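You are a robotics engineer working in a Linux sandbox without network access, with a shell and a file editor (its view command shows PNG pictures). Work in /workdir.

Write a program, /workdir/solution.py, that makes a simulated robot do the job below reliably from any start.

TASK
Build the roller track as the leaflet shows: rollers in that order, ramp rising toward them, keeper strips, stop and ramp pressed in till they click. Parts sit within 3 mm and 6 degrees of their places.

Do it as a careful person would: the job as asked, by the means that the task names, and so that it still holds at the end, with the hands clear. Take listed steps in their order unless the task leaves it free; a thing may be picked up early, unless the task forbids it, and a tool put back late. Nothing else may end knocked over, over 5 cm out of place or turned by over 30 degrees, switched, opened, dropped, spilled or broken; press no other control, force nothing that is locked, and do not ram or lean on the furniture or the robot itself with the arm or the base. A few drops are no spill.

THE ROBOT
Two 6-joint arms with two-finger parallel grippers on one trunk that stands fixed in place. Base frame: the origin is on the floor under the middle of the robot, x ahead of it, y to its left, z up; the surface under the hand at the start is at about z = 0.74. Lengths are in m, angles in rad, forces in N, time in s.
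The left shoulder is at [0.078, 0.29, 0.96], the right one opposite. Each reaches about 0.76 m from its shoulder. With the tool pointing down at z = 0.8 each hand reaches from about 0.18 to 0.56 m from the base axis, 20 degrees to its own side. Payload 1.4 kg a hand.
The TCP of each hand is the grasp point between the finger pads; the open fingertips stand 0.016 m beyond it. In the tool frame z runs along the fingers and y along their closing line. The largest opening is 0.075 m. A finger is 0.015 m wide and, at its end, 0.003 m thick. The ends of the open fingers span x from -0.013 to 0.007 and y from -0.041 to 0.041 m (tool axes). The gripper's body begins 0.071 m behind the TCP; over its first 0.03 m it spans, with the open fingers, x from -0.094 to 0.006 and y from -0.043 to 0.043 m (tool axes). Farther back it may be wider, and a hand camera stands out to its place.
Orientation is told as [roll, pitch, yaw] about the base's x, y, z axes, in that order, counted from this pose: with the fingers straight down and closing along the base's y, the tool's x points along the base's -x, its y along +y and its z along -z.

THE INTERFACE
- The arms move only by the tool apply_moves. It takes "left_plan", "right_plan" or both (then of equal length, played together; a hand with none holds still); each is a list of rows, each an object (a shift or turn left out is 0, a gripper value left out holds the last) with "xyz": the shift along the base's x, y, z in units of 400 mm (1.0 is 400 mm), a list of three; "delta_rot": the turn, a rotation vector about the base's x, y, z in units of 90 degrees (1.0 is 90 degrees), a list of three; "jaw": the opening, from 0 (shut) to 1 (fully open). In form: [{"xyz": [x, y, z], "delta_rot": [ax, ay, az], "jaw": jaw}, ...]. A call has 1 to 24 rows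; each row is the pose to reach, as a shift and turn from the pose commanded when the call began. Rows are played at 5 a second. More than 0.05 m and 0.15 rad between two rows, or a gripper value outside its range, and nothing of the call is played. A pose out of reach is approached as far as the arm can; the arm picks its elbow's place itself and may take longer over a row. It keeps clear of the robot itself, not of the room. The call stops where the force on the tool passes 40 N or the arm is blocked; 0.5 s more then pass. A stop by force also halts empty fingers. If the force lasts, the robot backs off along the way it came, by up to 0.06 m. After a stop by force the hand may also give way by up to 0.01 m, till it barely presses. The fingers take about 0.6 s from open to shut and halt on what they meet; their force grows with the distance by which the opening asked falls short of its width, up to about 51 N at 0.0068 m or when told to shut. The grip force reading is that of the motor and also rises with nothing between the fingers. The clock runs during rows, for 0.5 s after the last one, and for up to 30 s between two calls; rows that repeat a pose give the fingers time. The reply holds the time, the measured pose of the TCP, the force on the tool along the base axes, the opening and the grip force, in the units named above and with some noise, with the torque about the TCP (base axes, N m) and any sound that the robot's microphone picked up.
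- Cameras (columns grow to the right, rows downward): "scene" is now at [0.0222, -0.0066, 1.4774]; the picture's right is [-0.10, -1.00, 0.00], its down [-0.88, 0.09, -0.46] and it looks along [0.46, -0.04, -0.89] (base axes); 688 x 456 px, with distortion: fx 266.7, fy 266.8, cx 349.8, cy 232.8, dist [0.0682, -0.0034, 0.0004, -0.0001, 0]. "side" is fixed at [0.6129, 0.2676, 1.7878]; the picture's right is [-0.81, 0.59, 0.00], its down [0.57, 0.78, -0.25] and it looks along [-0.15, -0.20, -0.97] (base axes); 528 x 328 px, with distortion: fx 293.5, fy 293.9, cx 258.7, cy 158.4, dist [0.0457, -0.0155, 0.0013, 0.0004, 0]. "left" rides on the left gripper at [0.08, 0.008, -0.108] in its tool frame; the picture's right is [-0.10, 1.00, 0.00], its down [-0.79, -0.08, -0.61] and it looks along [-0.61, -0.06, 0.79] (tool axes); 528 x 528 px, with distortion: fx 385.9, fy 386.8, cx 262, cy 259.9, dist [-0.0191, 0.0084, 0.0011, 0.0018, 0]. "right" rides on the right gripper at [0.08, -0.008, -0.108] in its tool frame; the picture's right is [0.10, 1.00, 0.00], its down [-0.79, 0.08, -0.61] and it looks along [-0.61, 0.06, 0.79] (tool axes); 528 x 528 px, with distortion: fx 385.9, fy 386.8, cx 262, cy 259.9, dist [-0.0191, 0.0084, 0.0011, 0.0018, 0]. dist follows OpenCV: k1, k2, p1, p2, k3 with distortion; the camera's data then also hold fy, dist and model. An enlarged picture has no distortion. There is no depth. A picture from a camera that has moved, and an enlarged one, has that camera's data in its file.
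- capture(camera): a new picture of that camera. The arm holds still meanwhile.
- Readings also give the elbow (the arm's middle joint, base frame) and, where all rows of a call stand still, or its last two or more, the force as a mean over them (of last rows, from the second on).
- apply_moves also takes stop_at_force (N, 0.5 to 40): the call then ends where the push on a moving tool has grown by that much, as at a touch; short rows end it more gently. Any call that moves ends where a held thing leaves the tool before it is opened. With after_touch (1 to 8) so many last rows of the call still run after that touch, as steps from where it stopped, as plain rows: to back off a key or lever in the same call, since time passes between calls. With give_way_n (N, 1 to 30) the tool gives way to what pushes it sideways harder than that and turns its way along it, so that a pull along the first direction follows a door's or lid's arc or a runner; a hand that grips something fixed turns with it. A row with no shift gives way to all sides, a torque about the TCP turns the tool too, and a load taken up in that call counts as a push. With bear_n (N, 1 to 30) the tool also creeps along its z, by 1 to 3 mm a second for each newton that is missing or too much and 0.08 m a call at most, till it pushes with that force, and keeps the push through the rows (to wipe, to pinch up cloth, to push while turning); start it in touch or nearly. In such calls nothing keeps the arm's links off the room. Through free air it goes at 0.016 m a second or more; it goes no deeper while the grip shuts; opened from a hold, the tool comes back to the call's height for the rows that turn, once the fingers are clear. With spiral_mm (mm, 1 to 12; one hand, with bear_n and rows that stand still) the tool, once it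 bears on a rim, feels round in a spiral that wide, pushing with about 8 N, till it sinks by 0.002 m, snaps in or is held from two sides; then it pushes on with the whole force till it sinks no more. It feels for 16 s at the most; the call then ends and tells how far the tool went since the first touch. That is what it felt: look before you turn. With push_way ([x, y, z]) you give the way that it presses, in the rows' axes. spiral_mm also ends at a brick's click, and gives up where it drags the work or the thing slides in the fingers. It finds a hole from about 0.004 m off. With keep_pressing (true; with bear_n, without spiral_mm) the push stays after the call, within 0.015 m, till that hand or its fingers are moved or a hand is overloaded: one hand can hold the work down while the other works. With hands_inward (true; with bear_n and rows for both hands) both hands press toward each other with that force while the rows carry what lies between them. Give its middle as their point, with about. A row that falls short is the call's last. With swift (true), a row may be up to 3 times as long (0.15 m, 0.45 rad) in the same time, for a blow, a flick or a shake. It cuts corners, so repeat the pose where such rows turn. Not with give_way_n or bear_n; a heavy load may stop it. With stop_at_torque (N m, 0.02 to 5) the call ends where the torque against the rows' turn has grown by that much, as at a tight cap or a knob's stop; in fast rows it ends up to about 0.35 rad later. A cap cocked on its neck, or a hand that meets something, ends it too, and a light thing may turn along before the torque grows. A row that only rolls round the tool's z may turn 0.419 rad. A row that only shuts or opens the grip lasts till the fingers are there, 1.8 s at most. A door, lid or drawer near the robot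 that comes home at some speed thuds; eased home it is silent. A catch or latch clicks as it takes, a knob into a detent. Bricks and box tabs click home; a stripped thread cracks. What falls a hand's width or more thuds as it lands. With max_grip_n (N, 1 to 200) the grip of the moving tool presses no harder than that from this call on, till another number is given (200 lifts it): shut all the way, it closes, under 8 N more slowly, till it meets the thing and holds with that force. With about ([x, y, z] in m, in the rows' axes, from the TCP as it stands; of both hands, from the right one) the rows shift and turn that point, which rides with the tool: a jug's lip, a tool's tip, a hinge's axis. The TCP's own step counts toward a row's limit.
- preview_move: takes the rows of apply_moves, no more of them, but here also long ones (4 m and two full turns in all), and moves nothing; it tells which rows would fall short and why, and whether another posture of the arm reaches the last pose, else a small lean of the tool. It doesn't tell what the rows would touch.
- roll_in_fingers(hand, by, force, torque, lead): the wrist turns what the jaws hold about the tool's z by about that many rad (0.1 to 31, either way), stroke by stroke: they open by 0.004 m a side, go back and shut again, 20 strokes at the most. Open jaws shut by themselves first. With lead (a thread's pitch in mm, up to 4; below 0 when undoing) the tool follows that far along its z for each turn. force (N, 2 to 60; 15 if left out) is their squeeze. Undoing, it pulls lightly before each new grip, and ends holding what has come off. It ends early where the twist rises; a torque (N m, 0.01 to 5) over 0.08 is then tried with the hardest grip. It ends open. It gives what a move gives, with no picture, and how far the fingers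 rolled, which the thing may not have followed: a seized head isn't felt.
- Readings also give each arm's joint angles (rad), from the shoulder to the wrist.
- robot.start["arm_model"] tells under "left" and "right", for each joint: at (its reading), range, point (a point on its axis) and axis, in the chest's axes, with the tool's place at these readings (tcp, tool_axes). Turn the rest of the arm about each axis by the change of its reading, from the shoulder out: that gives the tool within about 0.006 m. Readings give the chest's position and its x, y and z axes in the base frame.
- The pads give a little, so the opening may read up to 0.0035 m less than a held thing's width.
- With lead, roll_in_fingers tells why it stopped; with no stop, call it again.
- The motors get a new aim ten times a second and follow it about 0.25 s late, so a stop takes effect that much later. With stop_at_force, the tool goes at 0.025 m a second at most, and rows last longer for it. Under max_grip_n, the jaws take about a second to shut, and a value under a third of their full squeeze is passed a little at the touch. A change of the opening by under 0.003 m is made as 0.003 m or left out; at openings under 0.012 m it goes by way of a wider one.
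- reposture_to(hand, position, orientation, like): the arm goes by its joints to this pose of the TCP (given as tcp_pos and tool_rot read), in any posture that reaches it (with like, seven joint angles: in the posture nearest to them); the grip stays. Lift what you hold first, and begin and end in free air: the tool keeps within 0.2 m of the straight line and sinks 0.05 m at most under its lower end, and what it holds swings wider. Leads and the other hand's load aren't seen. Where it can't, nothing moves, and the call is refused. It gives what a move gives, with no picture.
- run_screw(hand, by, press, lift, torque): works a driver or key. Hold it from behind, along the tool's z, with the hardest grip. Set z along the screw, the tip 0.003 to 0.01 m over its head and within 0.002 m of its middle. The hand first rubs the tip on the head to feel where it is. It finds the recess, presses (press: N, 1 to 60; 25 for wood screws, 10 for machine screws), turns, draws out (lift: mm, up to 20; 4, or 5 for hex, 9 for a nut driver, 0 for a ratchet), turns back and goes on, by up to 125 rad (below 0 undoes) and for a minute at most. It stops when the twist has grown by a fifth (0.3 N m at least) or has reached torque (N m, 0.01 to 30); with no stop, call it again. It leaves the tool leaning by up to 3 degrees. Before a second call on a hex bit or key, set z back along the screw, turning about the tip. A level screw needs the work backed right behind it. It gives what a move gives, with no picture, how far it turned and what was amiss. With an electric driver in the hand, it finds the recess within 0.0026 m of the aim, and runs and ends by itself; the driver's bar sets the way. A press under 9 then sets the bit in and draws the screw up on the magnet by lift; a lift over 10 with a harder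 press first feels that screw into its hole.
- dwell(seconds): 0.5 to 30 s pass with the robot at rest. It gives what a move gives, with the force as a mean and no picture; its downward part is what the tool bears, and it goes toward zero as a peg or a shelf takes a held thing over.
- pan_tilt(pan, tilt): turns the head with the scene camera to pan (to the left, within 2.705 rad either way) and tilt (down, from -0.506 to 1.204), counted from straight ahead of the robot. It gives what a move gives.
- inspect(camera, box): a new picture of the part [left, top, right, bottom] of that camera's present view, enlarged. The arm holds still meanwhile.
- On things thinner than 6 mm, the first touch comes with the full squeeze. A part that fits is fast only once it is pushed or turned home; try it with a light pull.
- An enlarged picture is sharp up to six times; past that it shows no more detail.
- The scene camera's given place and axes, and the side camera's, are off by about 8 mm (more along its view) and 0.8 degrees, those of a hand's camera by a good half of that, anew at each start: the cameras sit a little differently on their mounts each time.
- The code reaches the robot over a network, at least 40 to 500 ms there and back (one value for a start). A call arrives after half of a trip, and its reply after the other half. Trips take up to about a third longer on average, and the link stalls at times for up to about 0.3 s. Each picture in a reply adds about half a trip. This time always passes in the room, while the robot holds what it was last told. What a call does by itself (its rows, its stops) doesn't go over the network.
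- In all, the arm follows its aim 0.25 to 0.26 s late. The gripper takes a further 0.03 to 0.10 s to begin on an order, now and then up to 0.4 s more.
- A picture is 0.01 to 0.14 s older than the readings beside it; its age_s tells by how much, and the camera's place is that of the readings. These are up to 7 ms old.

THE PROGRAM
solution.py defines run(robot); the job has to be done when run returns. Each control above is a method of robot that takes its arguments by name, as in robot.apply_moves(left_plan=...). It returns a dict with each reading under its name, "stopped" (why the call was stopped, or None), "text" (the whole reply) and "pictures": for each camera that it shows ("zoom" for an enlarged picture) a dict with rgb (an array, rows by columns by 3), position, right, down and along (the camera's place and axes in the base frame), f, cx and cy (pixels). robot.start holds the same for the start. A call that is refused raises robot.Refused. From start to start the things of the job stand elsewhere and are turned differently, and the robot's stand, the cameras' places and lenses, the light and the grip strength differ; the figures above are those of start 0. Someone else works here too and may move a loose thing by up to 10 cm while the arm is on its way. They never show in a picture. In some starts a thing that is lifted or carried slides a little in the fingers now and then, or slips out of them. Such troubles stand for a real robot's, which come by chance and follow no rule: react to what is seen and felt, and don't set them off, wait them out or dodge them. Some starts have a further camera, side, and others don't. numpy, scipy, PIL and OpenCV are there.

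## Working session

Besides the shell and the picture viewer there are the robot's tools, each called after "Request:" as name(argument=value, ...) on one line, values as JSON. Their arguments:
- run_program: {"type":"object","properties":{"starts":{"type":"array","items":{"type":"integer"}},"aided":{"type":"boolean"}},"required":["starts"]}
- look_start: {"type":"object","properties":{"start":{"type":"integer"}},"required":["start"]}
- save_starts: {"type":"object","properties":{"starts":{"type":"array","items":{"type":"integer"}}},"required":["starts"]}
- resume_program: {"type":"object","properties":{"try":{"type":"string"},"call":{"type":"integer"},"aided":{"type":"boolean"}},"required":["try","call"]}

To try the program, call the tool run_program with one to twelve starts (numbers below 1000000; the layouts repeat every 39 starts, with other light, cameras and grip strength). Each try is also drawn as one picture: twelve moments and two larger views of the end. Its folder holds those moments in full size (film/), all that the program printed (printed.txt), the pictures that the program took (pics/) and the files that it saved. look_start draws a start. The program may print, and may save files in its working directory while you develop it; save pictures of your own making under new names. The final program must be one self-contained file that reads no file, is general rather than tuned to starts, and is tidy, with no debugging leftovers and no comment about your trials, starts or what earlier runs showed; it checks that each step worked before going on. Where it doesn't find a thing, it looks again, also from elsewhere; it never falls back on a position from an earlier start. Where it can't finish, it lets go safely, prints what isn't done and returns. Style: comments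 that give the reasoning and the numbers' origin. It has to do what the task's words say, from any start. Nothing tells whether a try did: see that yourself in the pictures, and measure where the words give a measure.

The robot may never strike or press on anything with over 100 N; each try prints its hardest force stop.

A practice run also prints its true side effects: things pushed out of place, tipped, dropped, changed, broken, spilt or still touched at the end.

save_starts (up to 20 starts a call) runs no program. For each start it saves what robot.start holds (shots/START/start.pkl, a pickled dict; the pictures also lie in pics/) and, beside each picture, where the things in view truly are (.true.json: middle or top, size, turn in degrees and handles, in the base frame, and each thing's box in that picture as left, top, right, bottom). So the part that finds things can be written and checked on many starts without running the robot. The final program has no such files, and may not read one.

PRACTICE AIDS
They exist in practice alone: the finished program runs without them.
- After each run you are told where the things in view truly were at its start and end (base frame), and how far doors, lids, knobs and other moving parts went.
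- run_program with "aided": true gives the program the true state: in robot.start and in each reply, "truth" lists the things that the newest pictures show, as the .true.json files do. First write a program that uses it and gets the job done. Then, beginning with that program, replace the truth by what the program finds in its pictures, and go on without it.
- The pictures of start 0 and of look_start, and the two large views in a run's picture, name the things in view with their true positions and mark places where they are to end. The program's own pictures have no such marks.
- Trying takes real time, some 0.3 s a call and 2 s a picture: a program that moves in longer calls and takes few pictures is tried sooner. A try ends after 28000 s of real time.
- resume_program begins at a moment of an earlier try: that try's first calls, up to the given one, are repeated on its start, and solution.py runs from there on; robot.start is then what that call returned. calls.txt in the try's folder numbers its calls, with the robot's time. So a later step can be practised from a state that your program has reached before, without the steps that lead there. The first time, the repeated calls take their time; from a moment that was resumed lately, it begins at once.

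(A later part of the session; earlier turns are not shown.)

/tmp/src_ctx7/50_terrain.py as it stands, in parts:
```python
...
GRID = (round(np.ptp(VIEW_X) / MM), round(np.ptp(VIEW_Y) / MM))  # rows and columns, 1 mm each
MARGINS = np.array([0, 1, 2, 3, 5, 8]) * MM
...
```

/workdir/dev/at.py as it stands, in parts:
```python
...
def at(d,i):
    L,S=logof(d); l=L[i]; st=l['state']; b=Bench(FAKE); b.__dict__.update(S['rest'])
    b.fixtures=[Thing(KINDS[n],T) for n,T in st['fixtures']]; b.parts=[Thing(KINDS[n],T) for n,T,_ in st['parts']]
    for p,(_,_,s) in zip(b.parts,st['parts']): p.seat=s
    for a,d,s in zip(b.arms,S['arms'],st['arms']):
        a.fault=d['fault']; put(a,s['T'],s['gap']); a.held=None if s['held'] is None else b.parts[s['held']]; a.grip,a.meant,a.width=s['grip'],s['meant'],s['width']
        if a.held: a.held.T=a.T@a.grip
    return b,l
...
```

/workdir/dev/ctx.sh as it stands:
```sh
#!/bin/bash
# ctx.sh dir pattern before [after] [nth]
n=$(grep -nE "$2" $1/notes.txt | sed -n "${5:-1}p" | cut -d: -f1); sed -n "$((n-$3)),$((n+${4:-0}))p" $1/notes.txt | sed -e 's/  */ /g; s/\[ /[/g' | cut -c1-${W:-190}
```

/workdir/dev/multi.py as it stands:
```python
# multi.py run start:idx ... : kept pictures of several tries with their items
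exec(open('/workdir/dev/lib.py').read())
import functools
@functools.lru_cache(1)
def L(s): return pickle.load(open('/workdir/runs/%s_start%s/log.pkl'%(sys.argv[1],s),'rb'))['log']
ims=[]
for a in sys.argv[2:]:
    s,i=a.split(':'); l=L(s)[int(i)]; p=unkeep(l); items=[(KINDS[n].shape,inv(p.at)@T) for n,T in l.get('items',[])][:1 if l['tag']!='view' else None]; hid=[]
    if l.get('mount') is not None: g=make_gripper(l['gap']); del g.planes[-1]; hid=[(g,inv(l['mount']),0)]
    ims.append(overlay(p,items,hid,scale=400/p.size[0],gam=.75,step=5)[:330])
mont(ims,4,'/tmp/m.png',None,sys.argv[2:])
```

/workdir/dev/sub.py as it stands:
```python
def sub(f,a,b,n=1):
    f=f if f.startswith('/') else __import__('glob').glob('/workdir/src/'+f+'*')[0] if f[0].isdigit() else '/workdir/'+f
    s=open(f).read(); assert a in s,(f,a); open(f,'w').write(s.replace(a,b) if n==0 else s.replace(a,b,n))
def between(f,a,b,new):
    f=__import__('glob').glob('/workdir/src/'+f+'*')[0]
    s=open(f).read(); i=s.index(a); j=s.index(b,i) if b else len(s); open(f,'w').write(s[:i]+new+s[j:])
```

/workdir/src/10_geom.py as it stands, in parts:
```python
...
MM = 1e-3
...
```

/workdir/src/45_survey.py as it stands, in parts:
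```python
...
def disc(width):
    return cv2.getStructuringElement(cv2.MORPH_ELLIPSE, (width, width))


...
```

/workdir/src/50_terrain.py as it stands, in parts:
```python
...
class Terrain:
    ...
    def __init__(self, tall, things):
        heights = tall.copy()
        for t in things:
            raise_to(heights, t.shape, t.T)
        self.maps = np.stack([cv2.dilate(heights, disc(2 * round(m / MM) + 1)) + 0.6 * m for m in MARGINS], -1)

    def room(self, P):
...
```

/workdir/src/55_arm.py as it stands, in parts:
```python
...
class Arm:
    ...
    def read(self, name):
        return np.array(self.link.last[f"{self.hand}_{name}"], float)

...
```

Request:
run_program(starts=[1,2,3,8,12,16,18,19,20,21,23,25], aided=true)

```text
start 1: the program ran to its end; ended at 2254 s after 1120 calls; force stops 0; side effects: none; picture: runs/038_start1/film.png
truly, at the start (base frame, m): track channel middle [0.456, -0.059, 0.756], turned -94.0 degrees; plain roller middle [0.406, 0.285, 0.763], turned 0.0 degrees; brake roller middle [0.472, -0.385, 0.763], turned 0.0 degrees; plain roller middle [0.537, 0.285, 0.763], turned 0.0 degrees; plain roller middle [0.604, 0.285, 0.763], turned 0.0 degrees; brake roller middle [0.603, -0.385, 0.763], turned 0.0 degrees; plain roller middle [0.537, -0.385, 0.763], turned 0.0 degrees; plain roller middle [0.405, -0.385, 0.763], turned 0.0 degrees; entry roller middle [0.471, 0.285, 0.763], turned 0.0 degrees; keeper strip middle [0.591, 0.085, 0.763], turned -90.0 degrees; keeper strip middle [0.689, 0.038, 0.748], turned -119.0 degrees; keeper strip middle [0.578, -0.129, 0.763], turned -85.0 degrees; keeper strip middle [0.649, -0.282, 0.747], turned -163.0 degrees; carton stop middle [0.326, -0.267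, 0.751], turned -178.0 degrees; entry ramp middle [0.337, -0.135, 0.755], turned -79.0 degrees
truly, at the end (base frame, m): track channel middle [0.456, -0.059, 0.756], turned -95.0 degrees; plain roller middle [0.47, 0.123, 0.765], turned -94.0 degrees; brake roller middle [0.466, 0.071, 0.765], turned -95.0 degrees; plain roller middle [0.462, 0.019, 0.765], turned -94.0 degrees; plain roller middle [0.458, -0.032, 0.765], turned -94.0 degrees; brake roller middle [0.454, -0.084, 0.765], turned -95.0 degrees; plain roller middle [0.445, -0.188, 0.765], turned 85.0 degrees; plain roller middle [0.45, -0.136, 0.765], turned 85.0 degrees; entry roller middle [0.441, -0.24, 0.765], turned -94.0 degrees; keeper strip middle [0.436, 0.047, 0.762], turned -95.0 degrees; keeper strip middle [0.42, -0.16, 0.762], turned -95.0 degrees; keeper strip middle [0.475, -0.164, 0.762], turned -95.0 degrees; keeper strip middle [0.492, 0.043, 0.762], turned -95.0 degrees; carton stop middle [0.474, 0.166, 0.778], turned -95.0 degrees; entry ramp middle [0.438, -0.28, 0.764], turned -95.0 degrees
The roller track is built.
troubles 11 real 2282 cpu 314

start 2: the program ran to its end; ended at 1678 s after 911 calls; force stops 0; side effects: none; picture: runs/038_start2/film.png
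truly, at the start (base frame, m): track channel middle [0.454, -0.091, 0.756], turned -84.0 degrees; plain roller middle [0.356, 0.285, 0.763], turned 0.0 degrees; brake roller middle [0.422, -0.385, 0.763], turned 0.0 degrees; plain roller middle [0.487, 0.285, 0.763], turned 0.0 degrees; plain roller middle [0.554, 0.285, 0.763], turned 0.0 degrees; brake roller middle [0.553, -0.385, 0.763], turned 0.0 degrees; plain roller middle [0.487, -0.385, 0.763], turned 0.0 degrees; plain roller middle [0.355, -0.385, 0.763], turned 0.0 degrees; entry roller middle [0.421, 0.285, 0.763], turned 0.0 degrees; keeper strip middle [0.541, 0.085, 0.763], turned -90.0 degrees; keeper strip middle [0.308, 0.144, 0.745], turned 69.0 degrees; keeper strip middle [0.658, -0.252, 0.745], turned 93.0 degrees; keeper strip middle [0.588, -0.185, 0.763], turned -90.0 degrees; carton stop middle [0.263, -0.352, 0.751], turned -8.0 degrees; entry ramp middle [0.303, -0.123, 0.755], turned -114.0 degrees
truly, at the end (base frame, m): track channel middle [0.453, -0.091, 0.756], turned -84.0 degrees; plain roller middle [0.434, 0.089, 0.765], turned -84.0 degrees; brake roller middle [0.456, -0.117, 0.765], turned 96.0 degrees; plain roller middle [0.45, -0.065, 0.765], turned -84.0 degrees; plain roller middle [0.445, -0.014, 0.765], turned -83.0 degrees; brake roller middle [0.439, 0.038, 0.765], turned 95.0 degrees; plain roller middle [0.467, -0.221, 0.765], turned -84.0 degrees; plain roller middle [0.461, -0.169, 0.765], turned -84.0 degrees; entry roller middle [0.472, -0.272, 0.765], turned -83.0 degrees; keeper strip middle [0.415, 0.009, 0.762], turned 96.0 degrees; keeper strip middle [0.436, -0.198, 0.762], turned -84.0 degrees; keeper strip middle [0.47, 0.015, 0.762], turned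 96.0 degrees; keeper strip middle [0.492, -0.192, 0.762], turned 96.0 degrees; carton stop middle [0.43, 0.132, 0.778], turned -84.0 degrees; entry ramp middle [0.476, -0.312, 0.764], turned -84.0 degrees
The roller track is built.
troubles 5 real 1871 cpu 245

start 3: the program ran to its end; ended at 1821 s after 986 calls; force stops 0; side effects: none; picture: runs/038_start3/film.png
truly, at the start (base frame, m): track channel middle [0.456, 0.031, 0.756], turned -95.0 degrees; plain roller middle [0.356, 0.385, 0.763], turned 0.0 degrees; brake roller middle [0.422, -0.285, 0.763], turned 0.0 degrees; plain roller middle [0.487, 0.385, 0.763], turned 0.0 degrees; plain roller middle [0.554, 0.385, 0.763], turned 0.0 degrees; brake roller middle [0.553, -0.285, 0.763], turned 0.0 degrees; plain roller middle [0.487, -0.285, 0.763], turned 0.0 degrees; plain roller middle [0.355, -0.285, 0.763], turned 0.0 degrees; entry roller middle [0.421, 0.385, 0.763], turned 0.0 degrees; keeper strip middle [0.289, 0.083, 0.745], turned -174.0 degrees; keeper strip middle [0.62, 0.368, 0.745], turned 106.0 degrees; keeper strip middle [0.54, -0.085, 0.763], turned -90.0 degrees; keeper strip middle [0.655, -0.111, 0.745], turned -74.0 degrees; carton stop middle [0.344, 0.026, 0.751], turned -147.0 degrees; entry ramp middle [0.648, 0.13, 0.755], turned -35.0 degrees
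truly, at the end (base frame, m): track channel middle [0.455, 0.031, 0.756], turned -95.0 degrees; plain roller middle [0.447, -0.047, 0.765], turned -95.0 degrees; brake roller middle [0.452, 0.005, 0.765], turned 84.0 degrees; plain roller middle [0.472, 0.212, 0.765], turned 85.0 degrees; plain roller middle [0.458, 0.057, 0.765], turned -95.0 degrees; brake roller middle [0.467, 0.161, 0.765], turned 85.0 degrees; plain roller middle [0.443, -0.098, 0.765], turned 85.0 degrees; plain roller middle [0.463, 0.109, 0.765], turned 85.0 degrees; entry roller middle [0.438, -0.15, 0.765], turned -95.0 degrees; keeper strip middle [0.473, -0.075, 0.762], turned -95.0 degrees; keeper strip middle [0.437, 0.137, 0.762], turned 85.0 degrees; keeper strip middle [0.417, -0.07, 0.762], turned 85.0 degrees; keeper strip middle [0.493, 0.131, 0.762], turned 85.0 degrees; carton stop middle [0.476, 0.255, 0.778], turned -95.0 degrees; entry ramp middle [0.434, -0.19, 0.764], turned -95.0 degrees
The roller track is built.
troubles 6 real 2072 cpu 290

start 8: the program ran to its end; ended at 1457 s after 762 calls; force stops 0; side effects: none; picture: runs/038_start8/film.png
truly, at the start (base frame, m): track channel middle [0.345, 0.05, 0.756], turned -90.0 degrees; plain roller middle [0.256, 0.385, 0.763], turned 0.0 degrees; brake roller middle [0.322, -0.285, 0.763], turned 0.0 degrees; plain roller middle [0.387, 0.385, 0.763], turned 0.0 degrees; plain roller middle [0.454, 0.385, 0.763], turned 0.0 degrees; brake roller middle [0.453, -0.285, 0.763], turned 0.0 degrees; plain roller middle [0.387, -0.285, 0.763], turned 0.0 degrees; plain roller middle [0.255, -0.285, 0.763], turned 0.0 degrees; entry roller middle [0.321, 0.385, 0.763], turned 0.0 degrees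; keeper strip middle [0.428, 0.221, 0.763], turned 107.0 degrees; keeper strip middle [0.489, 0.185, 0.763], turned -90.0 degrees; keeper strip middle [0.208, -0.263, 0.747], turned -93.0 degrees; keeper strip middle [0.565, 0.168, 0.745], turned -93.0 degrees; carton stop middle [0.241, -0.066, 0.751], turned 119.0 degrees; entry ramp middle [0.23, 0.184, 0.755], turned -61.0 degrees; leaflet middle [0.724, 0.284, 0.873], turned -93.0 degrees
truly, at the end (base frame, m): track channel middle [0.345, 0.05, 0.756], turned -90.0 degrees; plain roller middle [0.345, 0.232, 0.765], turned -90.0 degrees; brake roller middle [0.344, 0.024, 0.765], turned 90.0 degrees; plain roller middle [0.344, 0.128, 0.765], turned 90.0 degrees; plain roller middle [0.345, 0.076, 0.765], turned -90.0 degrees; brake roller middle [0.345, 0.18, 0.765], turned 89.0 degrees; plain roller middle [0.344, -0.028, 0.765], turned 90.0 degrees; plain roller middle [0.344, -0.081, 0.765], turned 90.0 degrees; entry roller middle [0.344, -0.132, 0.765], turned -90.0 degrees; keeper strip middle [0.373, 0.154, 0.762], turned -90.0 degrees; keeper strip middle [0.317, -0.054, 0.762], turned 90.0 degrees; keeper strip middle [0.317, 0.154, 0.762], turned 90.0 degrees; keeper strip middle [0.373, -0.054, 0.762], turned 90.0 degrees; carton stop middle [0.345, 0.275, 0.778], turned -90.0 degrees; entry ramp middle [0.345, -0.172, 0.764], turned -90.0 degrees
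The roller track is built.
troubles 2 real 1543 cpu 190

start 12: the program ran to its end; ended at 4280 s after 2020 calls; force stops 0; side effects: none; picture: runs/038_start12/film.png
truly, at the start (base frame, m): track channel middle [0.503, 0.041, 0.756], turned 87.0 degrees; plain roller middle [0.406, 0.385, 0.763], turned 0.0 degrees; brake roller middle [0.472, -0.285, 0.763], turned 0.0 degrees; plain roller middle [0.537, 0.385, 0.763], turned 0.0 degrees; plain roller middle [0.604, 0.385, 0.763], turned 0.0 degrees; brake roller middle [0.603, -0.285, 0.763], turned 0.0 degrees; plain roller middle [0.537, -0.285, 0.763], turned 0.0 degrees; plain roller middle [0.405, -0.285, 0.763], turned 0.0 degrees; entry roller middle [0.471, 0.385, 0.763], turned 0.0 degrees; keeper strip middle [0.591, 0.185, 0.763], turned -90.0 degrees; keeper strip middle [0.639, 0.185, 0.763], turned -90.0 degrees; keeper strip middle [0.593, -0.052, 0.764], turned -84.0 degrees; keeper strip middle [0.358, -0.089, 0.745], turned -79.0 degrees; carton stop middle [0.698, -0.011, 0.751], turned 25.0 degrees; entry ramp middle [0.373, 0.074, 0.755], turned 50.0 degrees
truly, at the end (base frame, m): track channel middle [0.361, -0.007, 0.756], turned 106.0 degrees; plain roller middle [0.34, 0.068, 0.765], turned -74.0 degrees; brake roller middle [0.396, -0.131, 0.765], turned 106.0 degrees; plain roller middle [0.325, 0.119, 0.765], turned 106.0 degrees; plain roller middle [0.368, -0.031, 0.765], turned 106.0 degrees; brake roller middle [0.354, 0.018, 0.765], turned 106.0 degrees; plain roller middle [0.383, -0.081, 0.765], turned 106.0 degrees; plain roller middle [0.411, -0.181, 0.765], turned 106.0 degrees; entry roller middle [0.311, 0.168, 0.765], turned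 106.0 degrees; keeper strip middle [0.306, 0.086, 0.762], turned 106.0 degrees; keeper strip middle [0.417, -0.099, 0.762], turned -74.0 degrees; keeper strip middle [0.36, 0.101, 0.762], turned -74.0 degrees; keeper strip middle [0.363, -0.114, 0.762], turned 106.0 degrees; carton stop middle [0.423, -0.223, 0.778], turned -74.0 degrees; entry ramp middle [0.171, 0.125, 0.061], turned 31.0 degrees
Gave up: a part is missing
Not done: ramp
troubles 31 real 3516 cpu 553

start 16: the program ran to its end; ended at 1994 s after 1061 calls; force stops 0; side effects: none; picture: runs/038_start16/film.png
truly, at the start (base frame, m): track channel middle [0.388, -0.074, 0.756], turned 89.0 degrees; plain roller middle [0.306, 0.285, 0.763], turned 0.0 degrees; brake roller middle [0.372, -0.385, 0.763], turned 0.0 degrees; plain roller middle [0.437, 0.285, 0.763], turned 0.0 degrees; plain roller middle [0.504, 0.285, 0.763], turned 0.0 degrees; brake roller middle [0.503, -0.385, 0.763], turned 0.0 degrees; plain roller middle [0.437, -0.385, 0.763], turned 0.0 degrees; plain roller middle [0.305, -0.385, 0.763], turned 0.0 degrees; entry roller middle [0.371, 0.285, 0.763], turned 0.0 degrees; keeper strip middle [0.218, -0.156, 0.745], turned -93.0 degrees; keeper strip middle [0.624, -0.02, 0.745], turned -81.0 degrees; keeper strip middle [0.493, -0.089, 0.763], turned 86.0 degrees; keeper strip middle [0.62, -0.304, 0.745], turned -74.0 degrees; carton stop middle [0.233, -0.397, 0.751], turned 56.0 degrees; entry ramp middle [0.294, 0.019, 0.755], turned 28.0 degrees
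truly, at the end (base frame, m): track channel middle [0.387, -0.074, 0.756], turned 89.0 degrees; plain roller middle [0.386, -0.1, 0.765], turned -91.0 degrees; brake roller middle [0.384, -0.204, 0.765], turned 89.0 degrees; plain roller middle [0.389, 0.005, 0.765], turned -91.0 degrees; plain roller middle [0.39, 0.056, 0.765], turned -91.0 degrees; brake roller middle [0.388, -0.048, 0.765], turned 89.0 degrees; plain roller middle [0.385, -0.151, 0.765], turned 89.0 degrees; plain roller middle [0.383, -0.255, 0.765], turned 89.0 degrees; entry roller middle [0.391, 0.108, 0.765], turned -91.0 degrees; keeper strip middle [0.362, 0.031, 0.762], turned 89.0 degrees; keeper strip middle [0.418, 0.029, 0.762], turned 89.0 degrees; keeper strip middle [0.357, -0.177, 0.762], turned 89.0 degrees; keeper strip middle [0.413, -0.178, 0.762], turned 89.0 degrees; carton stop middle [0.382, -0.299, 0.778], turned -91.0 degrees; entry ramp middle [0.393, 0.148, 0.764], turned 89.0 degrees
The roller track is built.
troubles 11 real 2221 cpu 343

start 18: the program ran to its end; ended at 2519 s after 1095 calls; force stops 0; side effects: none; picture: runs/038_start18/film.png
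truly, at the start (base frame, m): track channel middle [0.392, -0.012, 0.756], turned -90.0 degrees; plain roller middle [0.306, 0.335, 0.763], turned 0.0 degrees; brake roller middle [0.372, -0.335, 0.763], turned 0.0 degrees; plain roller middle [0.437, 0.335, 0.763], turned 0.0 degrees; plain roller middle [0.504, 0.335, 0.763], turned 0.0 degrees; brake roller middle [0.503, -0.335, 0.763], turned 0.0 degrees; plain roller middle [0.437, -0.335, 0.763], turned 0.0 degrees; plain roller middle [0.305, -0.335, 0.763], turned 0.0 degrees; entry roller middle [0.371, 0.335, 0.763], turned 0.0 degrees; keeper strip middle [0.597, 0.241, 0.747], turned -114.0 degrees; keeper strip middle [0.46, 0.126, 0.747], turned -89.0 degrees; keeper strip middle [0.218, -0.375, 0.745], turned 90.0 degrees; keeper strip middle [0.601, -0.135, 0.745], turned -89.0 degrees; carton stop middle [0.257, 0.013, 0.751], turned 97.0 degrees; entry ramp middle [0.25, -0.154, 0.755], turned 128.0 degrees; leaflet middle [0.793, 0.19, 0.873], turned -85.0 degrees
truly, at the end (base frame, m): track channel middle [0.391, -0.012, 0.756], turned -90.0 degrees; plain roller middle [0.39, -0.09, 0.765], turned -90.0 degrees; brake roller middle [0.391, -0.039, 0.765], turned 89.0 degrees; plain roller middle [0.392, 0.065, 0.765], turned -90.0 degrees; plain roller middle [0.392, 0.17, 0.765], turned 89.0 degrees; brake roller middle [0.392, 0.117, 0.765], turned 90.0 degrees; plain roller middle [0.391, 0.013, 0.765], turned 90.0 degrees; plain roller middle [0.39, -0.142, 0.765], turned 90.0 degrees; entry roller middle [0.39, -0.195, 0.765], turned -90.0 degrees; keeper strip middle [0.302, 0.046, 0.769], turned -16.0 degrees; keeper strip middle [0.459, 0.125, 0.747], turned -88.0 degrees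; keeper strip middle [0.218, -0.375, 0.745], turned 90.0 degrees; keeper strip middle [0.601, -0.135, 0.745], turned -89.0 degrees; carton stop middle [0.258, 0.01, 0.751], turned 97.0 degrees; entry ramp middle [0.25, -0.154, 0.755], turned 128.0 degrees
Gave up: the white roller is not where it was
Not done: white roller, keeper strip, keeper strip, keeper strip, keeper strip, stop, ramp
troubles 31 real 2665 cpu 631

start 19: the program ran to its end; ended at 2420 s after 1282 calls; force stops 0; side effects: none; picture: runs/038_start19/film.png
truly, at the start (base frame, m): track channel middle [0.387, -0.078, 0.756], turned -90.0 degrees; plain roller middle [0.306, 0.235, 0.763], turned 0.0 degrees; brake roller middle [0.372, -0.435, 0.763], turned 0.0 degrees; plain roller middle [0.437, 0.235, 0.763], turned 0.0 degrees; plain roller middle [0.504, 0.235, 0.763], turned 0.0 degrees; brake roller middle [0.503, -0.435, 0.763], turned 0.0 degrees; plain roller middle [0.437, -0.435, 0.763], turned 0.0 degrees; plain roller middle [0.305, -0.435, 0.763], turned 0.0 degrees; entry roller middle [0.371, 0.235, 0.763], turned 0.0 degrees; keeper strip middle [0.59, 0.135, 0.747], turned 75.0 degrees; keeper strip middle [0.487, 0.034, 0.763], turned -69.0 degrees; keeper strip middle [0.588, -0.157, 0.745], turned 97.0 degrees; keeper strip middle [0.615, -0.466, 0.745], turned -73.0 degrees; carton stop middle [0.231, -0.395, 0.751], turned -99.0 degrees; entry ramp middle [0.308, -0.007, 0.755], turned -159.0 degrees
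truly, at the end (base frame, m): track channel middle [0.386, -0.078, 0.756], turned -90.0 degrees; plain roller middle [0.387, -0.207, 0.765], turned 90.0 degrees; brake roller middle [0.385, 0.052, 0.765], turned 91.0 degrees; plain roller middle [0.385, 0.104, 0.765], turned -89.0 degrees; plain roller middle [0.385, 0.0, 0.765], turned -90.0 degrees; brake roller middle [0.387, -0.104, 0.765], turned 90.0 degrees; plain roller middle [0.387, -0.156, 0.765], turned 90.0 degrees; plain roller middle [0.386, -0.051, 0.765], turned 91.0 degrees; entry roller middle [0.387, -0.26, 0.765], turned -90.0 degrees; keeper strip middle [0.415, -0.181, 0.762], turned 90.0 degrees; keeper strip middle [0.357, 0.026, 0.762], turned 90.0 degrees; keeper strip middle [0.413, 0.026, 0.762], turned -90.0 degrees; keeper strip middle [0.359, -0.182, 0.762], turned 90.0 degrees; carton stop middle [0.385, 0.147, 0.778], turned -90.0 degrees; entry ramp middle [0.388, -0.3, 0.764], turned -90.0 degrees
The roller track is built.
troubles 16 real 2671 cpu 466

start 20: the program ran to its end; ended at 2079 s after 936 calls; force stops 1, the hardest at 40 N; side effects: none; picture: runs/038_start20/film.png
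truly, at the start (base frame, m): track channel middle [0.387, 0.032, 0.756], turned 91.0 degrees; plain roller middle [0.356, 0.385, 0.763], turned 0.0 degrees; brake roller middle [0.422, -0.285, 0.763], turned 0.0 degrees; plain roller middle [0.487, 0.385, 0.763], turned 0.0 degrees; plain roller middle [0.554, 0.385, 0.763], turned 0.0 degrees; brake roller middle [0.553, -0.285, 0.763], turned 0.0 degrees; plain roller middle [0.487, -0.285, 0.763], turned 0.0 degrees; plain roller middle [0.355, -0.285, 0.763], turned 0.0 degrees; entry roller middle [0.421, 0.385, 0.763], turned 0.0 degrees; keeper strip middle [0.621, 0.073, 0.747], turned -87.0 degrees; keeper strip middle [0.594, 0.218, 0.749], turned 6.0 degrees; keeper strip middle [0.297, -0.118, 0.745], turned -101.0 degrees; keeper strip middle [0.642, -0.17, 0.745], turned 88.0 degrees; carton stop middle [0.281, -0.285, 0.751], turned 60.0 degrees; entry ramp middle [0.303, 0.274, 0.755], turned 173.0 degrees
truly, at the end (base frame, m): track channel middle [0.386, 0.032, 0.756], turned 91.0 degrees; plain roller middle [0.387, -0.046, 0.765], turned -89.0 degrees; brake roller middle [0.388, -0.098, 0.765], turned 90.0 degrees; plain roller middle [0.385, 0.162, 0.765], turned -90.0 degrees; plain roller middle [0.385, 0.111, 0.765], turned -90.0 degrees; brake roller middle [0.386, 0.058, 0.765], turned 90.0 degrees; plain roller middle [0.386, 0.007, 0.765], turned 91.0 degrees; plain roller middle [0.388, -0.15, 0.765], turned -89.0 degrees; entry roller middle [0.384, 0.214, 0.765], turned 90.0 degrees; keeper strip middle [0.416, -0.071, 0.762], turned 91.0 degrees; keeper strip middle [0.36, -0.072, 0.762], turned 91.0 degrees; keeper strip middle [0.357, 0.136, 0.762], turned -89.0 degrees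; keeper strip middle [0.413, 0.136, 0.762], turned 91.0 degrees; carton stop middle [0.389, -0.193, 0.778], turned -89.0 degrees; entry ramp middle [0.384, 0.254, 0.764], turned 91.0 degrees
The roller track is built.
troubles 6 real 2026 cpu 262

start 21: the program ran to its end; ended at 2663 s after 1388 calls; force stops 0; side effects: none; picture: runs/038_start21/film.png
truly, at the start (base frame, m): track channel middle [0.39, -0.081, 0.756], turned -91.0 degrees; plain roller middle [0.306, 0.285, 0.763], turned 0.0 degrees; brake roller middle [0.372, -0.385, 0.763], turned 0.0 degrees; plain roller middle [0.437, 0.285, 0.763], turned 0.0 degrees; plain roller middle [0.504, 0.285, 0.763], turned 0.0 degrees; brake roller middle [0.503, -0.385, 0.763], turned 0.0 degrees; plain roller middle [0.437, -0.385, 0.763], turned 0.0 degrees; plain roller middle [0.305, -0.385, 0.763], turned 0.0 degrees; entry roller middle [0.371, 0.285, 0.763], turned 0.0 degrees; keeper strip middle [0.453, 0.124, 0.745], turned 90.0 degrees; keeper strip middle [0.601, 0.049, 0.745], turned 95.0 degrees; keeper strip middle [0.222, -0.253, 0.745], turned -93.0 degrees; keeper strip middle [0.568, -0.113, 0.747], turned 115.0 degrees; carton stop middle [0.28, -0.084, 0.751], turned -25.0 degrees; entry ramp middle [0.615, 0.224, 0.755], turned 84.0 degrees
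truly, at the end (base frame, m): track channel middle [0.284, -0.058, 0.756], turned -69.0 degrees; plain roller middle [0.275, -0.033, 0.765], turned -68.0 degrees; brake roller middle [0.293, -0.082, 0.765], turned 111.0 degrees; plain roller middle [0.218, 0.112, 0.765], turned -69.0 degrees; plain roller middle [0.255, 0.015, 0.765], turned 111.0 degrees; brake roller middle [0.237, 0.064, 0.765], turned 111.0 degrees; plain roller middle [0.312, -0.13, 0.765], turned 111.0 degrees; plain roller middle [0.331, -0.179, 0.765], turned -69.0 degrees; entry roller middle [0.35, -0.227, 0.765], turned -69.0 degrees; keeper strip middle [0.273, 0.049, 0.762], turned -69.0 degrees; keeper strip middle [0.347, -0.144, 0.762], turned -69.0 degrees; keeper strip middle [0.295, -0.165, 0.762], turned 111.0 degrees; keeper strip middle [0.221, 0.029, 0.763], turned -69.0 degrees; carton stop middle [0.213, -0.172, 0.751], turned 22.0 degrees; entry ramp middle [0.615, 0.224, 0.755], turned 84.0 degrees
Gave up: the stop is not where it was
Not done: stop, ramp
troubles 31 real 2596 cpu 468

start 23: the program ran to its end; ended at 3003 s after 1396 calls; force stops 1, the hardest at 40 N; side effects: none; picture: runs/038_start23/film.png
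truly, at the start (base frame, m): track channel middle [0.464, 0.021, 0.756], turned -93.0 degrees; plain roller middle [0.406, 0.335, 0.763], turned 0.0 degrees; brake roller middle [0.472, -0.335, 0.763], turned 0.0 degrees; plain roller middle [0.537, 0.335, 0.763], turned 0.0 degrees; plain roller middle [0.604, 0.335, 0.763], turned 0.0 degrees; brake roller middle [0.603, -0.335, 0.763], turned 0.0 degrees; plain roller middle [0.537, -0.335, 0.763], turned 0.0 degrees; plain roller middle [0.405, -0.335, 0.763], turned 0.0 degrees; entry roller middle [0.471, 0.335, 0.763], turned 0.0 degrees; keeper strip middle [0.331, 0.301, 0.745], turned -82.0 degrees; keeper strip middle [0.685, 0.212, 0.747], turned 76.0 degrees; keeper strip middle [0.68, -0.074, 0.746], turned -80.0 degrees; keeper strip middle [0.583, -0.174, 0.763], turned -110.0 degrees; carton stop middle [0.345, -0.164, 0.751], turned -156.0 degrees; entry ramp middle [0.366, -0.07, 0.755], turned -108.0 degrees
truly, at the end (base frame, m): track channel middle [0.474, 0.02, 0.756], turned -95.0 degrees; plain roller middle [0.489, 0.201, 0.765], turned 85.0 degrees; brake roller middle [0.472, -0.006, 0.765], turned 85.0 degrees; plain roller middle [0.48, 0.098, 0.765], turned -94.0 degrees; plain roller middle [0.476, 0.046, 0.765], turned 85.0 degrees; brake roller middle [0.484, 0.15, 0.765], turned 86.0 degrees; plain roller middle [0.463, -0.109, 0.765], turned 86.0 degrees; plain roller middle [0.467, -0.057, 0.765], turned 85.0 degrees; entry roller middle [0.459, -0.161, 0.765], turned -94.0 degrees; keeper strip middle [0.438, -0.081, 0.762], turned -95.0 degrees; keeper strip middle [0.51, 0.122, 0.762], turned 85.0 degrees; keeper strip middle [0.494, -0.085, 0.762], turned -95.0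 degrees; keeper strip middle [0.454, 0.126, 0.762], turned 85.0 degrees; carton stop middle [0.492, 0.245, 0.778], turned -95.0 degrees; entry ramp middle [0.456, -0.201, 0.764], turned -95.0 degrees
The roller track is built.
troubles 12 real 2774 cpu 472

start 25: the program did not end by itself; ended at 1260 s after 627 calls; force stops 0; side effects: rt keeper4 is still touched; picture: runs/038_start25/film.png
truly, at the start (base frame, m): track channel middle [0.376, 0.018, 0.756], turned -88.0 degrees; plain roller middle [0.306, 0.335, 0.763], turned 0.0 degrees; brake roller middle [0.372, -0.335, 0.763], turned 0.0 degrees; plain roller middle [0.437, 0.335, 0.763], turned 0.0 degrees; plain roller middle [0.504, 0.335, 0.763], turned 0.0 degrees; brake roller middle [0.503, -0.335, 0.763], turned 0.0 degrees; plain roller middle [0.437, -0.335, 0.763], turned 0.0 degrees; plain roller middle [0.305, -0.335, 0.763], turned 0.0 degrees; entry roller middle [0.371, 0.335, 0.763], turned 0.0 degrees; keeper strip middle [0.277, 0.094, 0.745], turned 83.0 degrees; keeper strip middle [0.458, -0.147, 0.747], turned -89.0 degrees; keeper strip middle [0.586, -0.169, 0.747], turned 100.0 degrees; keeper strip middle [0.62, 0.094, 0.745], turned 100.0 degrees; carton stop middle [0.253, -0.225, 0.751], turned 21.0 degrees; entry ramp middle [0.218, 0.134, 0.755], turned -153.0 degrees
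truly, at the end (base frame, m): track channel middle [0.377, 0.018, 0.756], turned -88.0 degrees; plain roller middle [0.37, 0.2, 0.765], turned -88.0 degrees; brake roller middle [0.372, 0.148, 0.765], turned 92.0 degrees; plain roller middle [0.373, 0.096, 0.765], turned -88.0 degrees; plain roller middle [0.376, 0.044, 0.765], turned -88.0 degrees; brake roller middle [0.377, -0.008, 0.765], turned 92.0 degrees; plain roller middle [0.379, -0.06, 0.765], turned 93.0 degrees; plain roller middle [0.381, -0.112, 0.765], turned 92.0 degrees; entry roller middle [0.383, -0.164, 0.765], turned -88.0 degrees; keeper strip middle [0.409, -0.085, 0.762], turned -88.0 degrees; keeper strip middle [0.401, 0.123, 0.762], turned -88.0 degrees; keeper strip middle [0.345, 0.121, 0.762], turned -88.0 degrees; keeper strip middle [0.313, 0.01, 0.852], turned 2.0 degrees; carton stop middle [0.253, -0.225, 0.751], turned 21.0 degrees; entry ramp middle [0.218, 0.134, 0.755], turned -153.0 degrees
```

```bash
cd /workdir; ls runs/038_start25; cat runs/038_start25/printed.txt | tail -5; tail -8 runs/038_start25/notes.txt | cut -c1-160; tail -3 runs/038_start25/calls.txt | cut -c1-200; for s in 1 2 3 8 12 16 18 19 20 21 23 25; do echo "$s: $(grep -E '^(TROUBLE|INJECT)' runs/038_start$s/notes.txt | grep -v 'TROUBLE injected' | sed -e 's/TROUBLE //; s/the //g; s/keeper //; s/ \[.*//; s/INJECT /+/; s/is not where it was/gone/; s/stopped in row.*held thing left.*/SLIP/' | cut -c1-45 | uniq -c | sed 's/^ *1 //; s/^ *//' | tr '\n' ';' | cut -c1-480)"; done
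```

```text
calls.txt
cp_cal.pkl
cp_step0.pkl
cp_step1.pkl
film
film.png
notes.txt
pics
printed.txt
solution.py
   #96 loose call 617
  settle left 2 [-0.4 -0.4 -1.2] 0.19
 down [-0.2  0.4  5.5] [-2.6  2.4  6.9] open 58
 gap 36.3 of 38.0 force 51
 held 0.84 gap 36.3 [ 0.1 -0.1  1.4  0.5 -0.   0. ]
   #97 held call 625
next air cost 6.9 [0.32  0.013 0.847]
to right w13 tip[ 0  0 30] dir[ 0.  0. -1.] lean0
625 1252.6 s capture
626 1254.7 s apply_moves
627 1259.4 s apply_moves
1: SLIP;+red roller;red roller doesn't go in;SLIP;2 +white roller;no way on for white roller;strip doesn't go in;fingers missed strip;strip doesn't go in;+strip;
2: 2 fingers missed strip;no way to take strip;fingers missed strip;+ramp;
3: fingers missed blue roller;3 +white roller;no way on for white roller;+strip;
8: +white roller;a pose is out of reach;
12: 2 +strip;fingers missed strip;fingers met something beside strip;2 +strip;strip slipped;no way on for stop;23 a part is missing;
16: strip slipped;+strip;fingers met something beside strip;3 strip gone;2 strip slipped;a pose is out of reach;stop gone;+stop;
18: +blue roller;no way on for blue roller;+white roller;no way on for white roller;+white roller;+strip;2 white roller gone;fingers missed white roller;4 white roller gone;fingers missed white roller;3 white roller gone;3 fingers missed white roller;white roller gone;2 fingers missed white roller;white roller gone;pictures of white roller disagree;4 white roller gone;fingers missed white roller;white roller gone;
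19: +blue roller;3 +white roller;SLIP;6 strip gone;strip doesn't show to other hand;2 fingers missed strip;SLIP;pictures of strip disagree;
20: SLIP;+blue roller;no way on for blue roller;+white roller;fingers missed strip;stopped in row 9 (left hand): force on tool p;
21: +white roller;+strip;SLIP;channel gone;+strip;strip doesn't click;25 stop gone;
23: SLIP;2 strip doesn't click;strip slipped;+strip;fingers missed strip;pictures of strip disagree;fingers met something beside strip;+strip;SLIP;+strip;+ramp;
25: +white roller;no way on for white roller;
```

```bash
cd /workdir; dmesg 2>/dev/null | tail -5; cat /sys/fs/cgroup/memory.events /sys/fs/cgroup/memory.peak /sys/fs/cgroup/memory.max 2>/dev/null; free -m; ls -la --time-style=full-iso runs/038_start25/ runs/038_start8/notes.txt | cut -c20-120; df -h /workdir | tail -1; du -sh runs; python3 - <<'E'
import resource,time
t=time.time()
exec(open('/workdir/dev/at.py').read())
print('import',resource.getrusage(0).ru_maxrss/1e3,time.time()-t)
E
cat src/50_terrain.py | sed -n 1,60p
```

```text
               total        used        free      shared  buff/cache   available
Mem:            3984         331        3574          13         320        3653
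Swap:              0           0           0
agent 26164 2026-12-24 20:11:24.332136307 +0000 runs/038_start8/notes.txt



 agent    4096 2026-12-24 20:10:33.564134452 +0000 .
 agent    4096 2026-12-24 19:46:21.120081366 +0000 ..
 agent   14385 1970-01-01 00:00:00.000000000 +0000 calls.txt
 agent  141405 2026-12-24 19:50:07.684726385 +0000 cp_cal.pkl
 agent  141734 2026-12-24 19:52:58.904095905 +0000 cp_step0.pkl
 agent  141047 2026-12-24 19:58:23.836107781 +0000 cp_step1.pkl
 agent    4096 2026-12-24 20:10:30.320134333 +0000 film
 agent 1497738 1970-01-01 00:00:00.000000000 +0000 film.png
 agent   20959 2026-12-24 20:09:56.448445439 +0000 notes.txt
 agent   12288 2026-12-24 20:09:53.178504204 +0000 pics
 agent       0 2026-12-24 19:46:21.868081393 +0000 printed.txt
 agent  156190 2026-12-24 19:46:21.133061049 +0000 solution.py
/dev/vda        252G  9.0G   73G  12% /
7.4G	runs
import 130.696 1.663313627243042


# ---------------------------------------------------------------- room to move

GRID = (round(np.ptp(VIEW_X) / MM), round(np.ptp(VIEW_Y) / MM))  # rows and columns, 1 mm each
MARGINS = np.array([0, 1, 2, 3, 5, 8]) * MM
TALL = 0.3  # the cards' and the folding rule's height


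def cell(P):
    """Row and column of the height maps for points of the base frame."""
    return tuple(np.clip(((limits[1] - P[..., k]) / MM + 0.5).astype(np.int32), 0, GRID[k] - 1)
                 for k, limits in enumerate((VIEW_X, VIEW_Y)))


def raise_to(heights, shape, T):
    """Raises a height map to the top of a shape."""
    for V, E in zip(shape.corners, shape.planes):
        V, N = apply(T, V), E[:, :3] @ T[:3, :3].T
        d = E[:, 3] - N @ T[:3, 3]
        rows, cols = cell(V)
        r0, c0 = rows.min(), cols.min()
        patch = heights[r0:rows.max() + 1, c0:cols.max() + 1]
        corners = np.c_[cols - c0, rows - r0].astype(np.int32)
        r, c = np.nonzero(cv2.fillConvexPoly(np.zeros(patch.shape, np.uint8), cv2.convexHull(corners), 1))
        xy = np.c_[VIEW_X[1] - (r + r0) * MM, VIEW_Y[1] - (c + c0) * MM]
        roof = N[:, 2] > 0.2
        top = np.min(-(xy @ N[roof, :2].T + d[roof]) / N[roof, 2], axis=1, initial=V[:, 2].max())
        patch[r, c] = np.maximum(patch[r, c], top)
    return heights


def on_grid(view, image):
    """An image that goes with a view from above, laid on the grid of the height maps."""
    u = np.array([[0, 0], [800, 0], [0, 800], [800, 800]], np.float32)
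    cells = (np.array([VIEW_Y[1], VIEW_X[1]]) - view.ground(u, TABLE)[:, 1::-1]) / MM
    warp = cv2.getPerspectiveTransform(u, cells.astype(np.float32))
    return cv2.warpPerspective(image.astype(np.float32), warp, GRID[::-1], flags=cv2.INTER_NEAREST)


def tall_things(view, area, cards, things):
    """Height map of the cards, which lean back, and of whatever else stands on the far half of the mat."""
    paper = np.zeros_like(area)
    for card in cards:
        cv2.fillConvexPoly(paper, card, 1)
    other = cv2.morphologyEx((area & ~view.paint("mat") & ~cover(view, things, 8)).astype(np.uint8),
                             cv2.MORPH_OPEN, disc(7))
    other[round((VIEW_X[1] - 0.45) / MM):] = 0
    heights = np.maximum(other * TALL, np.minimum(4 * MM * cv2.distanceTransform(paper, cv2.DIST_L2, 3), TALL))
    heights = on_grid(view, heights)
    return np.where(heights > 0, heights + TABLE, 0).astype(np.float32)


class Terrain:
    """Heights of what is on the mat, grown by each of the MARGINS. A hand that is clear of a
    height map is clear of it on the whole way straight down, too."""

    def __init__(self, tall, things):
        heights = tall.copy()
        for t in things:
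```

```bash
cd /workdir; python3 - <<'E'
exec(open('/workdir/dev/sub.py').read())
sub('50','''        self.maps = np.stack([cv2.dilate(heights, disc(2 * round(m / MM) + 1)) + 0.6 * m for m in MARGINS], -1)
''','''        self.maps = np.empty(GRID + MARGINS.shape, np.float32)
        for k, margin in enumerate(MARGINS.tolist()):
            self.maps[..., k] = cv2.dilate(heights, disc(2 * round(margin / MM) + 1)) + 0.6 * margin
''')
E
python3 /tmp/m.py | tail -7; grep -n "channel again" runs/038_start21/notes.txt | awk -F'] \\[' '{split($2,a," "); if (a[1]^2+a[2]^2+a[3]^2>100) print}' | cut -c1-120; grep -n "channel again" runs/038_start12/notes.txt | awk -F'] \\[' '{split($2,a," "); if (a[1]^2+a[2]^2+a[3]^2>100) print}' | cut -c1-120; W=150 dev/ctx.sh runs/038_start21 "channel is not where" 9 3 | grep -v review
```

```text
widen peak 293 now 258
first [51, 93]
first peak 293 now 286
drag [16, 71]
drag peak 293 now 286
parts [91, 168]
parts peak 354 now 355
510: channel again [0.07 0.73 0.51 0.56] [ -21.9 -108.     0.    -0.    -0.    21.8]
546: channel again [0.04 0.73 0.55 0.53] [-54.9 134.    0.   -0.    0.   18.8]
 in [-0.3 0.1 0.5]
 gap 12.2 of 13.2 force 50
 held 0.59 gap 12.2 [0.6 0.2 -0.1 0.2 -0.1 0.3]
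 #108 held call 709
next goal cost 0.5 [0.367 0.019 0.748]
 settle left 1 [0.7 -0.5 -1. ] 0.27
 held 0.81 gap 12.2 [1.1 -0. -0.8 0.1 -0.5 -0.1]
 #109 held call 714
 channel 0.01 [0.1 -2.5 -0.1 -0. 0. 0. ]
TROUBLE the channel is not where it was
 channel again [0.07 0.73 0.51 0.56] [-21.9 -108. 0. -0. -0. 21.8]
 #110 view call 726
```

```bash
cd /workdir; W=140 dev/ctx.sh runs/038_start21 "stop is not where" 5 0 1| cut -c1-140; W=140 dev/ctx.sh runs/038_start21 "stop is not where" 6 0 3 | sed 's/review.*(.sto/review (sto/'; sed -n 522,546p runs/038_start12/notes.txt | grep -v settle | cut -c1-130; W=120 dev/ctx.sh runs/038_start12 "no way on for the stop" 8 0;  W=120 dev/ctx.sh runs/038_start12 "part is missing" 26 0 1 | grep -v "search\|settle"
```

```text
 #128 view call 946
pick stop left cost 18.6 [0.216 -0.175 0.752] w50 tip[5 0 55] dir[0.71 -0. -0.71] lean0
 settle left 0 [1.2 -0.1 -0.1] 0.15
 loose stop [-1. -1. -1.] -1.00 [0. 0. 0.] [0. 0. 0.] up -1.1
 #129 loose call 951
TROUBLE the stop is not where it was
 review [('blu*', 0.82), ('red*', 0.81), ('red*', 0.66), ('whi*', 0.83), ('whi*', 0.81), ('whi*', 0.74), ('whi*', 0.71), ('whi*', 0.86), ('k
 #132 view call 982
pick stop left cost 24.6 [0.216 -0.175 0.752] w50 tip[5 0 55] dir[0.71 -0. -0.71] lean0
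 settle left 0 [0.2 0.5 -1.5] 0.17
 loose stop [0.17 -1. 0.15] 0.17 [-0.5 1.2 0.5] [-2. -1.4 0.8] up -2.4
 #133 loose call 987
TROUBLE the stop is not where it was
 drag depth 0 23 3.7
drag keeper strip left [0.553 0.233 0.775] [ 0.29 -0.19 -0.94] [ 0.032 -0.032  0.   ]
 loose keeper strip [ 0.91 -1.    0.93  0.91] 0.91 [1.  0.  0.3] [-0.7 -2.6  1.4] up 7.8
   #110 loose call 756
 channel again [0.81 0.81 0.57 0.58] [-0.2  1.6  0.  -0.  -0.  -0.4]
 review [('blu*', 0.7), ('red*', 0.78), ('red*', 0.73), ('whi*', 0.8), ('whi*', 0.78), ('whi*', 0.71), ('whi*', 0.6), ('whi*', 0.5
   #111 view call 770
pick keeper strip right cost 21.5 [0.556 0.128 0.748] w8 tip[-60   6  34] dir[ 0.71 -0.68 -0.18] lean0
 loose keeper strip [0.68 0.23 0.67 0.7  0.36] 0.68 [-0.1 -0.6  0.1] [-0.8  0.9 -1.6] up 16.3
   #112 loose call 775
 down [ 0.5  1.6 -3. ] [-1.3 -1.3  2.3] open 24
 gap 7.0 of 8.0 force 59
 held 0.38 gap 7.0 [ 2.4 -0.9 -0.  -9.5 -1.   6.7]
   #113 held call 781
next air cost 11.2 [ 0.307 -0.005  0.847]
to left w13 tip[52  0 30] dir[-0.5   0.   -0.87] lean0
   >> 783 apply_moves heard: thud
 held 0.30 gap 7.0 False
   #114 held call 786
TROUBLE the keeper strip slipped
 channel again [0.04 0.73 0.55 0.53] [-54.9 134.    0.   -0.    0.   18.8]
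 #153 loose call 1009
 settle right 4 [-0.6 0.8 -2.8] 0.23
 down [-0.5 -0. -0.1] [-1.1 -0.6 0.5] open 63
 gap 42.2 of 43.2 force 59
 held 0.94 gap 42.2 [0.2 -0.2 0.9 0.2 5.8 -0.1]
 #154 held call 1019
next air cost 1010.4 [0.306 -0.03 0.848]
put away stop [0.36 -0.6 0.799] 0.1
TROUBLE no way on for the stop
 channel 0.74 [-0.2 0.3 -0.2 -0.2 0.3 -0.1]
 touch [1.1 0.5 -0.1] [0.8 -0.2 6. ]
 >> 1141 apply_moves heard: snap
 press 11 [1.1 0.1 -2.5] [0.6 -0.7 12.7]
pressed True -0.1 [([0.423, -0.223, 0.778], -74.0, 0)]
 channel again [0.73 0.73 0.58 0.55] [-0. 0.9 0. -0. -0. 0.1]
 review [('blu*', 0.7), ('red*', 0.78), ('red*', 0.73), ('whi*', 0.8), ('whi*', 0.78), ('whi*', 0.71), ('whi*', 0.6), ('
 #175 view call 1153
CHECKPOINT step3 call 1184 t 2646.4
TROUBLE a part is missing
```

```bash
cd /workdir; grep -n "('ram" runs/038_start12/notes.txt | tail -1 | cut -c1-20; n=$(grep -n "('ram" runs/038_start12/notes.txt | tail -1 | cut -d: -f1); sed -n "$n,+3p" runs/038_start12/notes.txt | cut -c1-80; python3 dev/multi.py 038 21:128 21:129 21:133 21:137 12:111 12:114 12:115 12:113
```

```text
870: search left 0.2
 search left 0.26 0.45 [('ram', 0.26)]
   #221 search call 1347
 search left 0.26 0.15 []
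   #222 search call 1350
```

View /tmp/m.png

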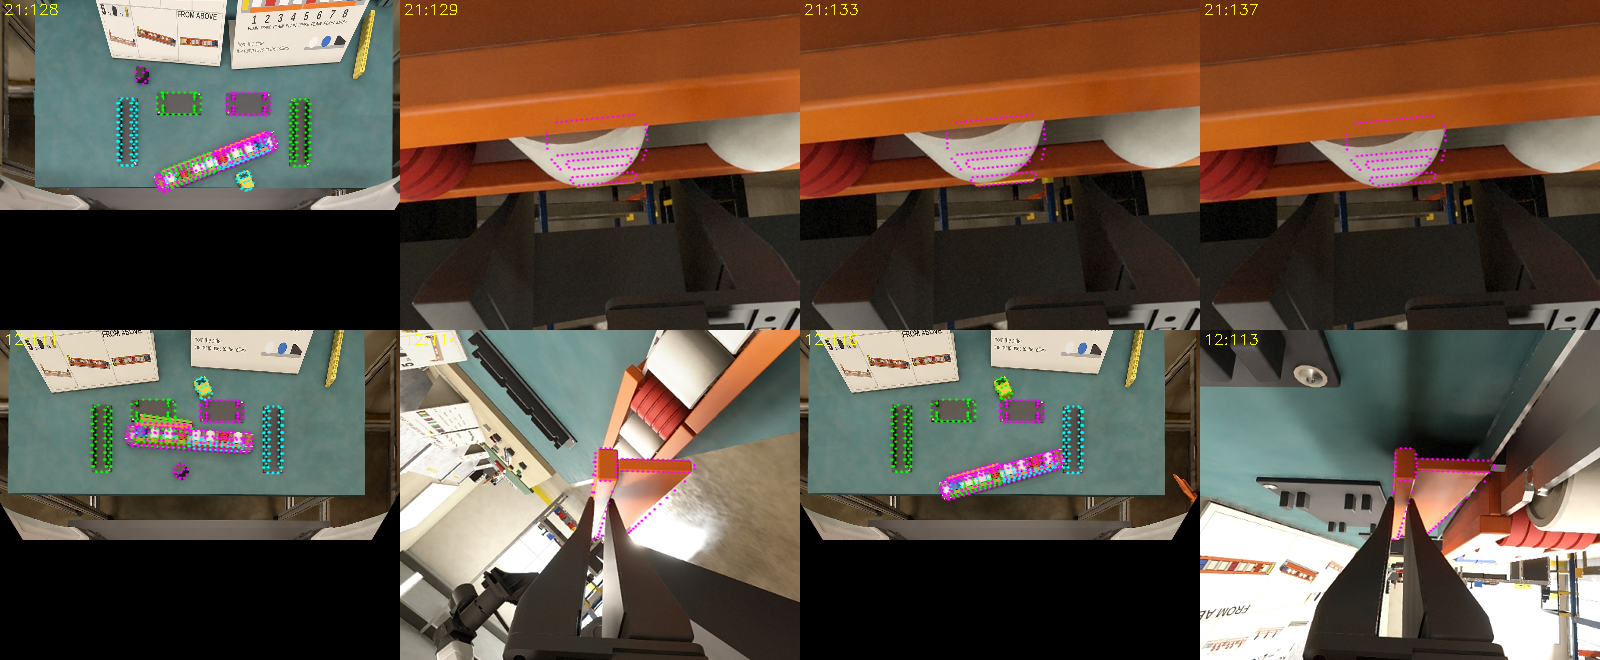

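```bash
cd /workdir; sed -n 474,500p runs/038_start21/notes.txt | grep -v "settle" | cut -c1-140; python3 dev/multi.py 038 21:102 21:103 21:104 21:105 21:106 21:107 21:108 21:109
```

```text
 review [('blu*', 0.82), ('red*', 0.81), ('red*', 0.66), ('whi*', 0.83), ('whi*', 0.81), ('whi*', 0.74), ('whi*', 0.71), ('whi*', 0.86), ('k
   #101 view call 673
pick keeper strip right cost 7.3 [ 0.517 -0.095  0.757] w38 tip[20 -3 19] dir[ 0. -1.  0.] lean0
 loose keeper strip [0.94 0.39 0.49 0.94] 0.94 [ 4.8 -6.6 -0.1] [-0.6  0.1 -0.1] up 7.3
   #102 loose call 678
pick keeper strip right cost 7.4 [ 0.517 -0.094  0.757] w38 tip[20 -3 19] dir[ 0. -1.  0.] lean0
 loose keeper strip [0.93 0.27 0.58 0.94] 0.94 [-0.1 -0.5 -0.1] [ 1.2 -1.3 -1.8] up 7.6
   #103 loose call 682
 down [-0.  -0.1 -2.2] [-1.3 -0.4  5. ] open 58
 gap 37.0 of 38.0 force 50
 held 0.77 gap 37.0 [ 0.  -0.4  2.   3.8  0.8  0.1]
   #104 held call 688
next air cost 7.4 [ 0.32  -0.013  0.847]
to left w13 tip[-52   0  30] dir[ 0.  0. -1.] lean0
 held 0.69 gap 37.0 [ -0.8   0.2   1.7   1.6 -15.    0.2]
   #105 held call 692
 held 0.74 gap 37.0 [ 0.1  0.  -0.2 -0.6 -0.1 -0.2]
   #106 held call 697
 offered 0.74 [ 5.6 -0.5  0.1  3.2 -0.5 -1. ]
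   #107 offered call 698
 in [-0.3  0.1  0.5]
```

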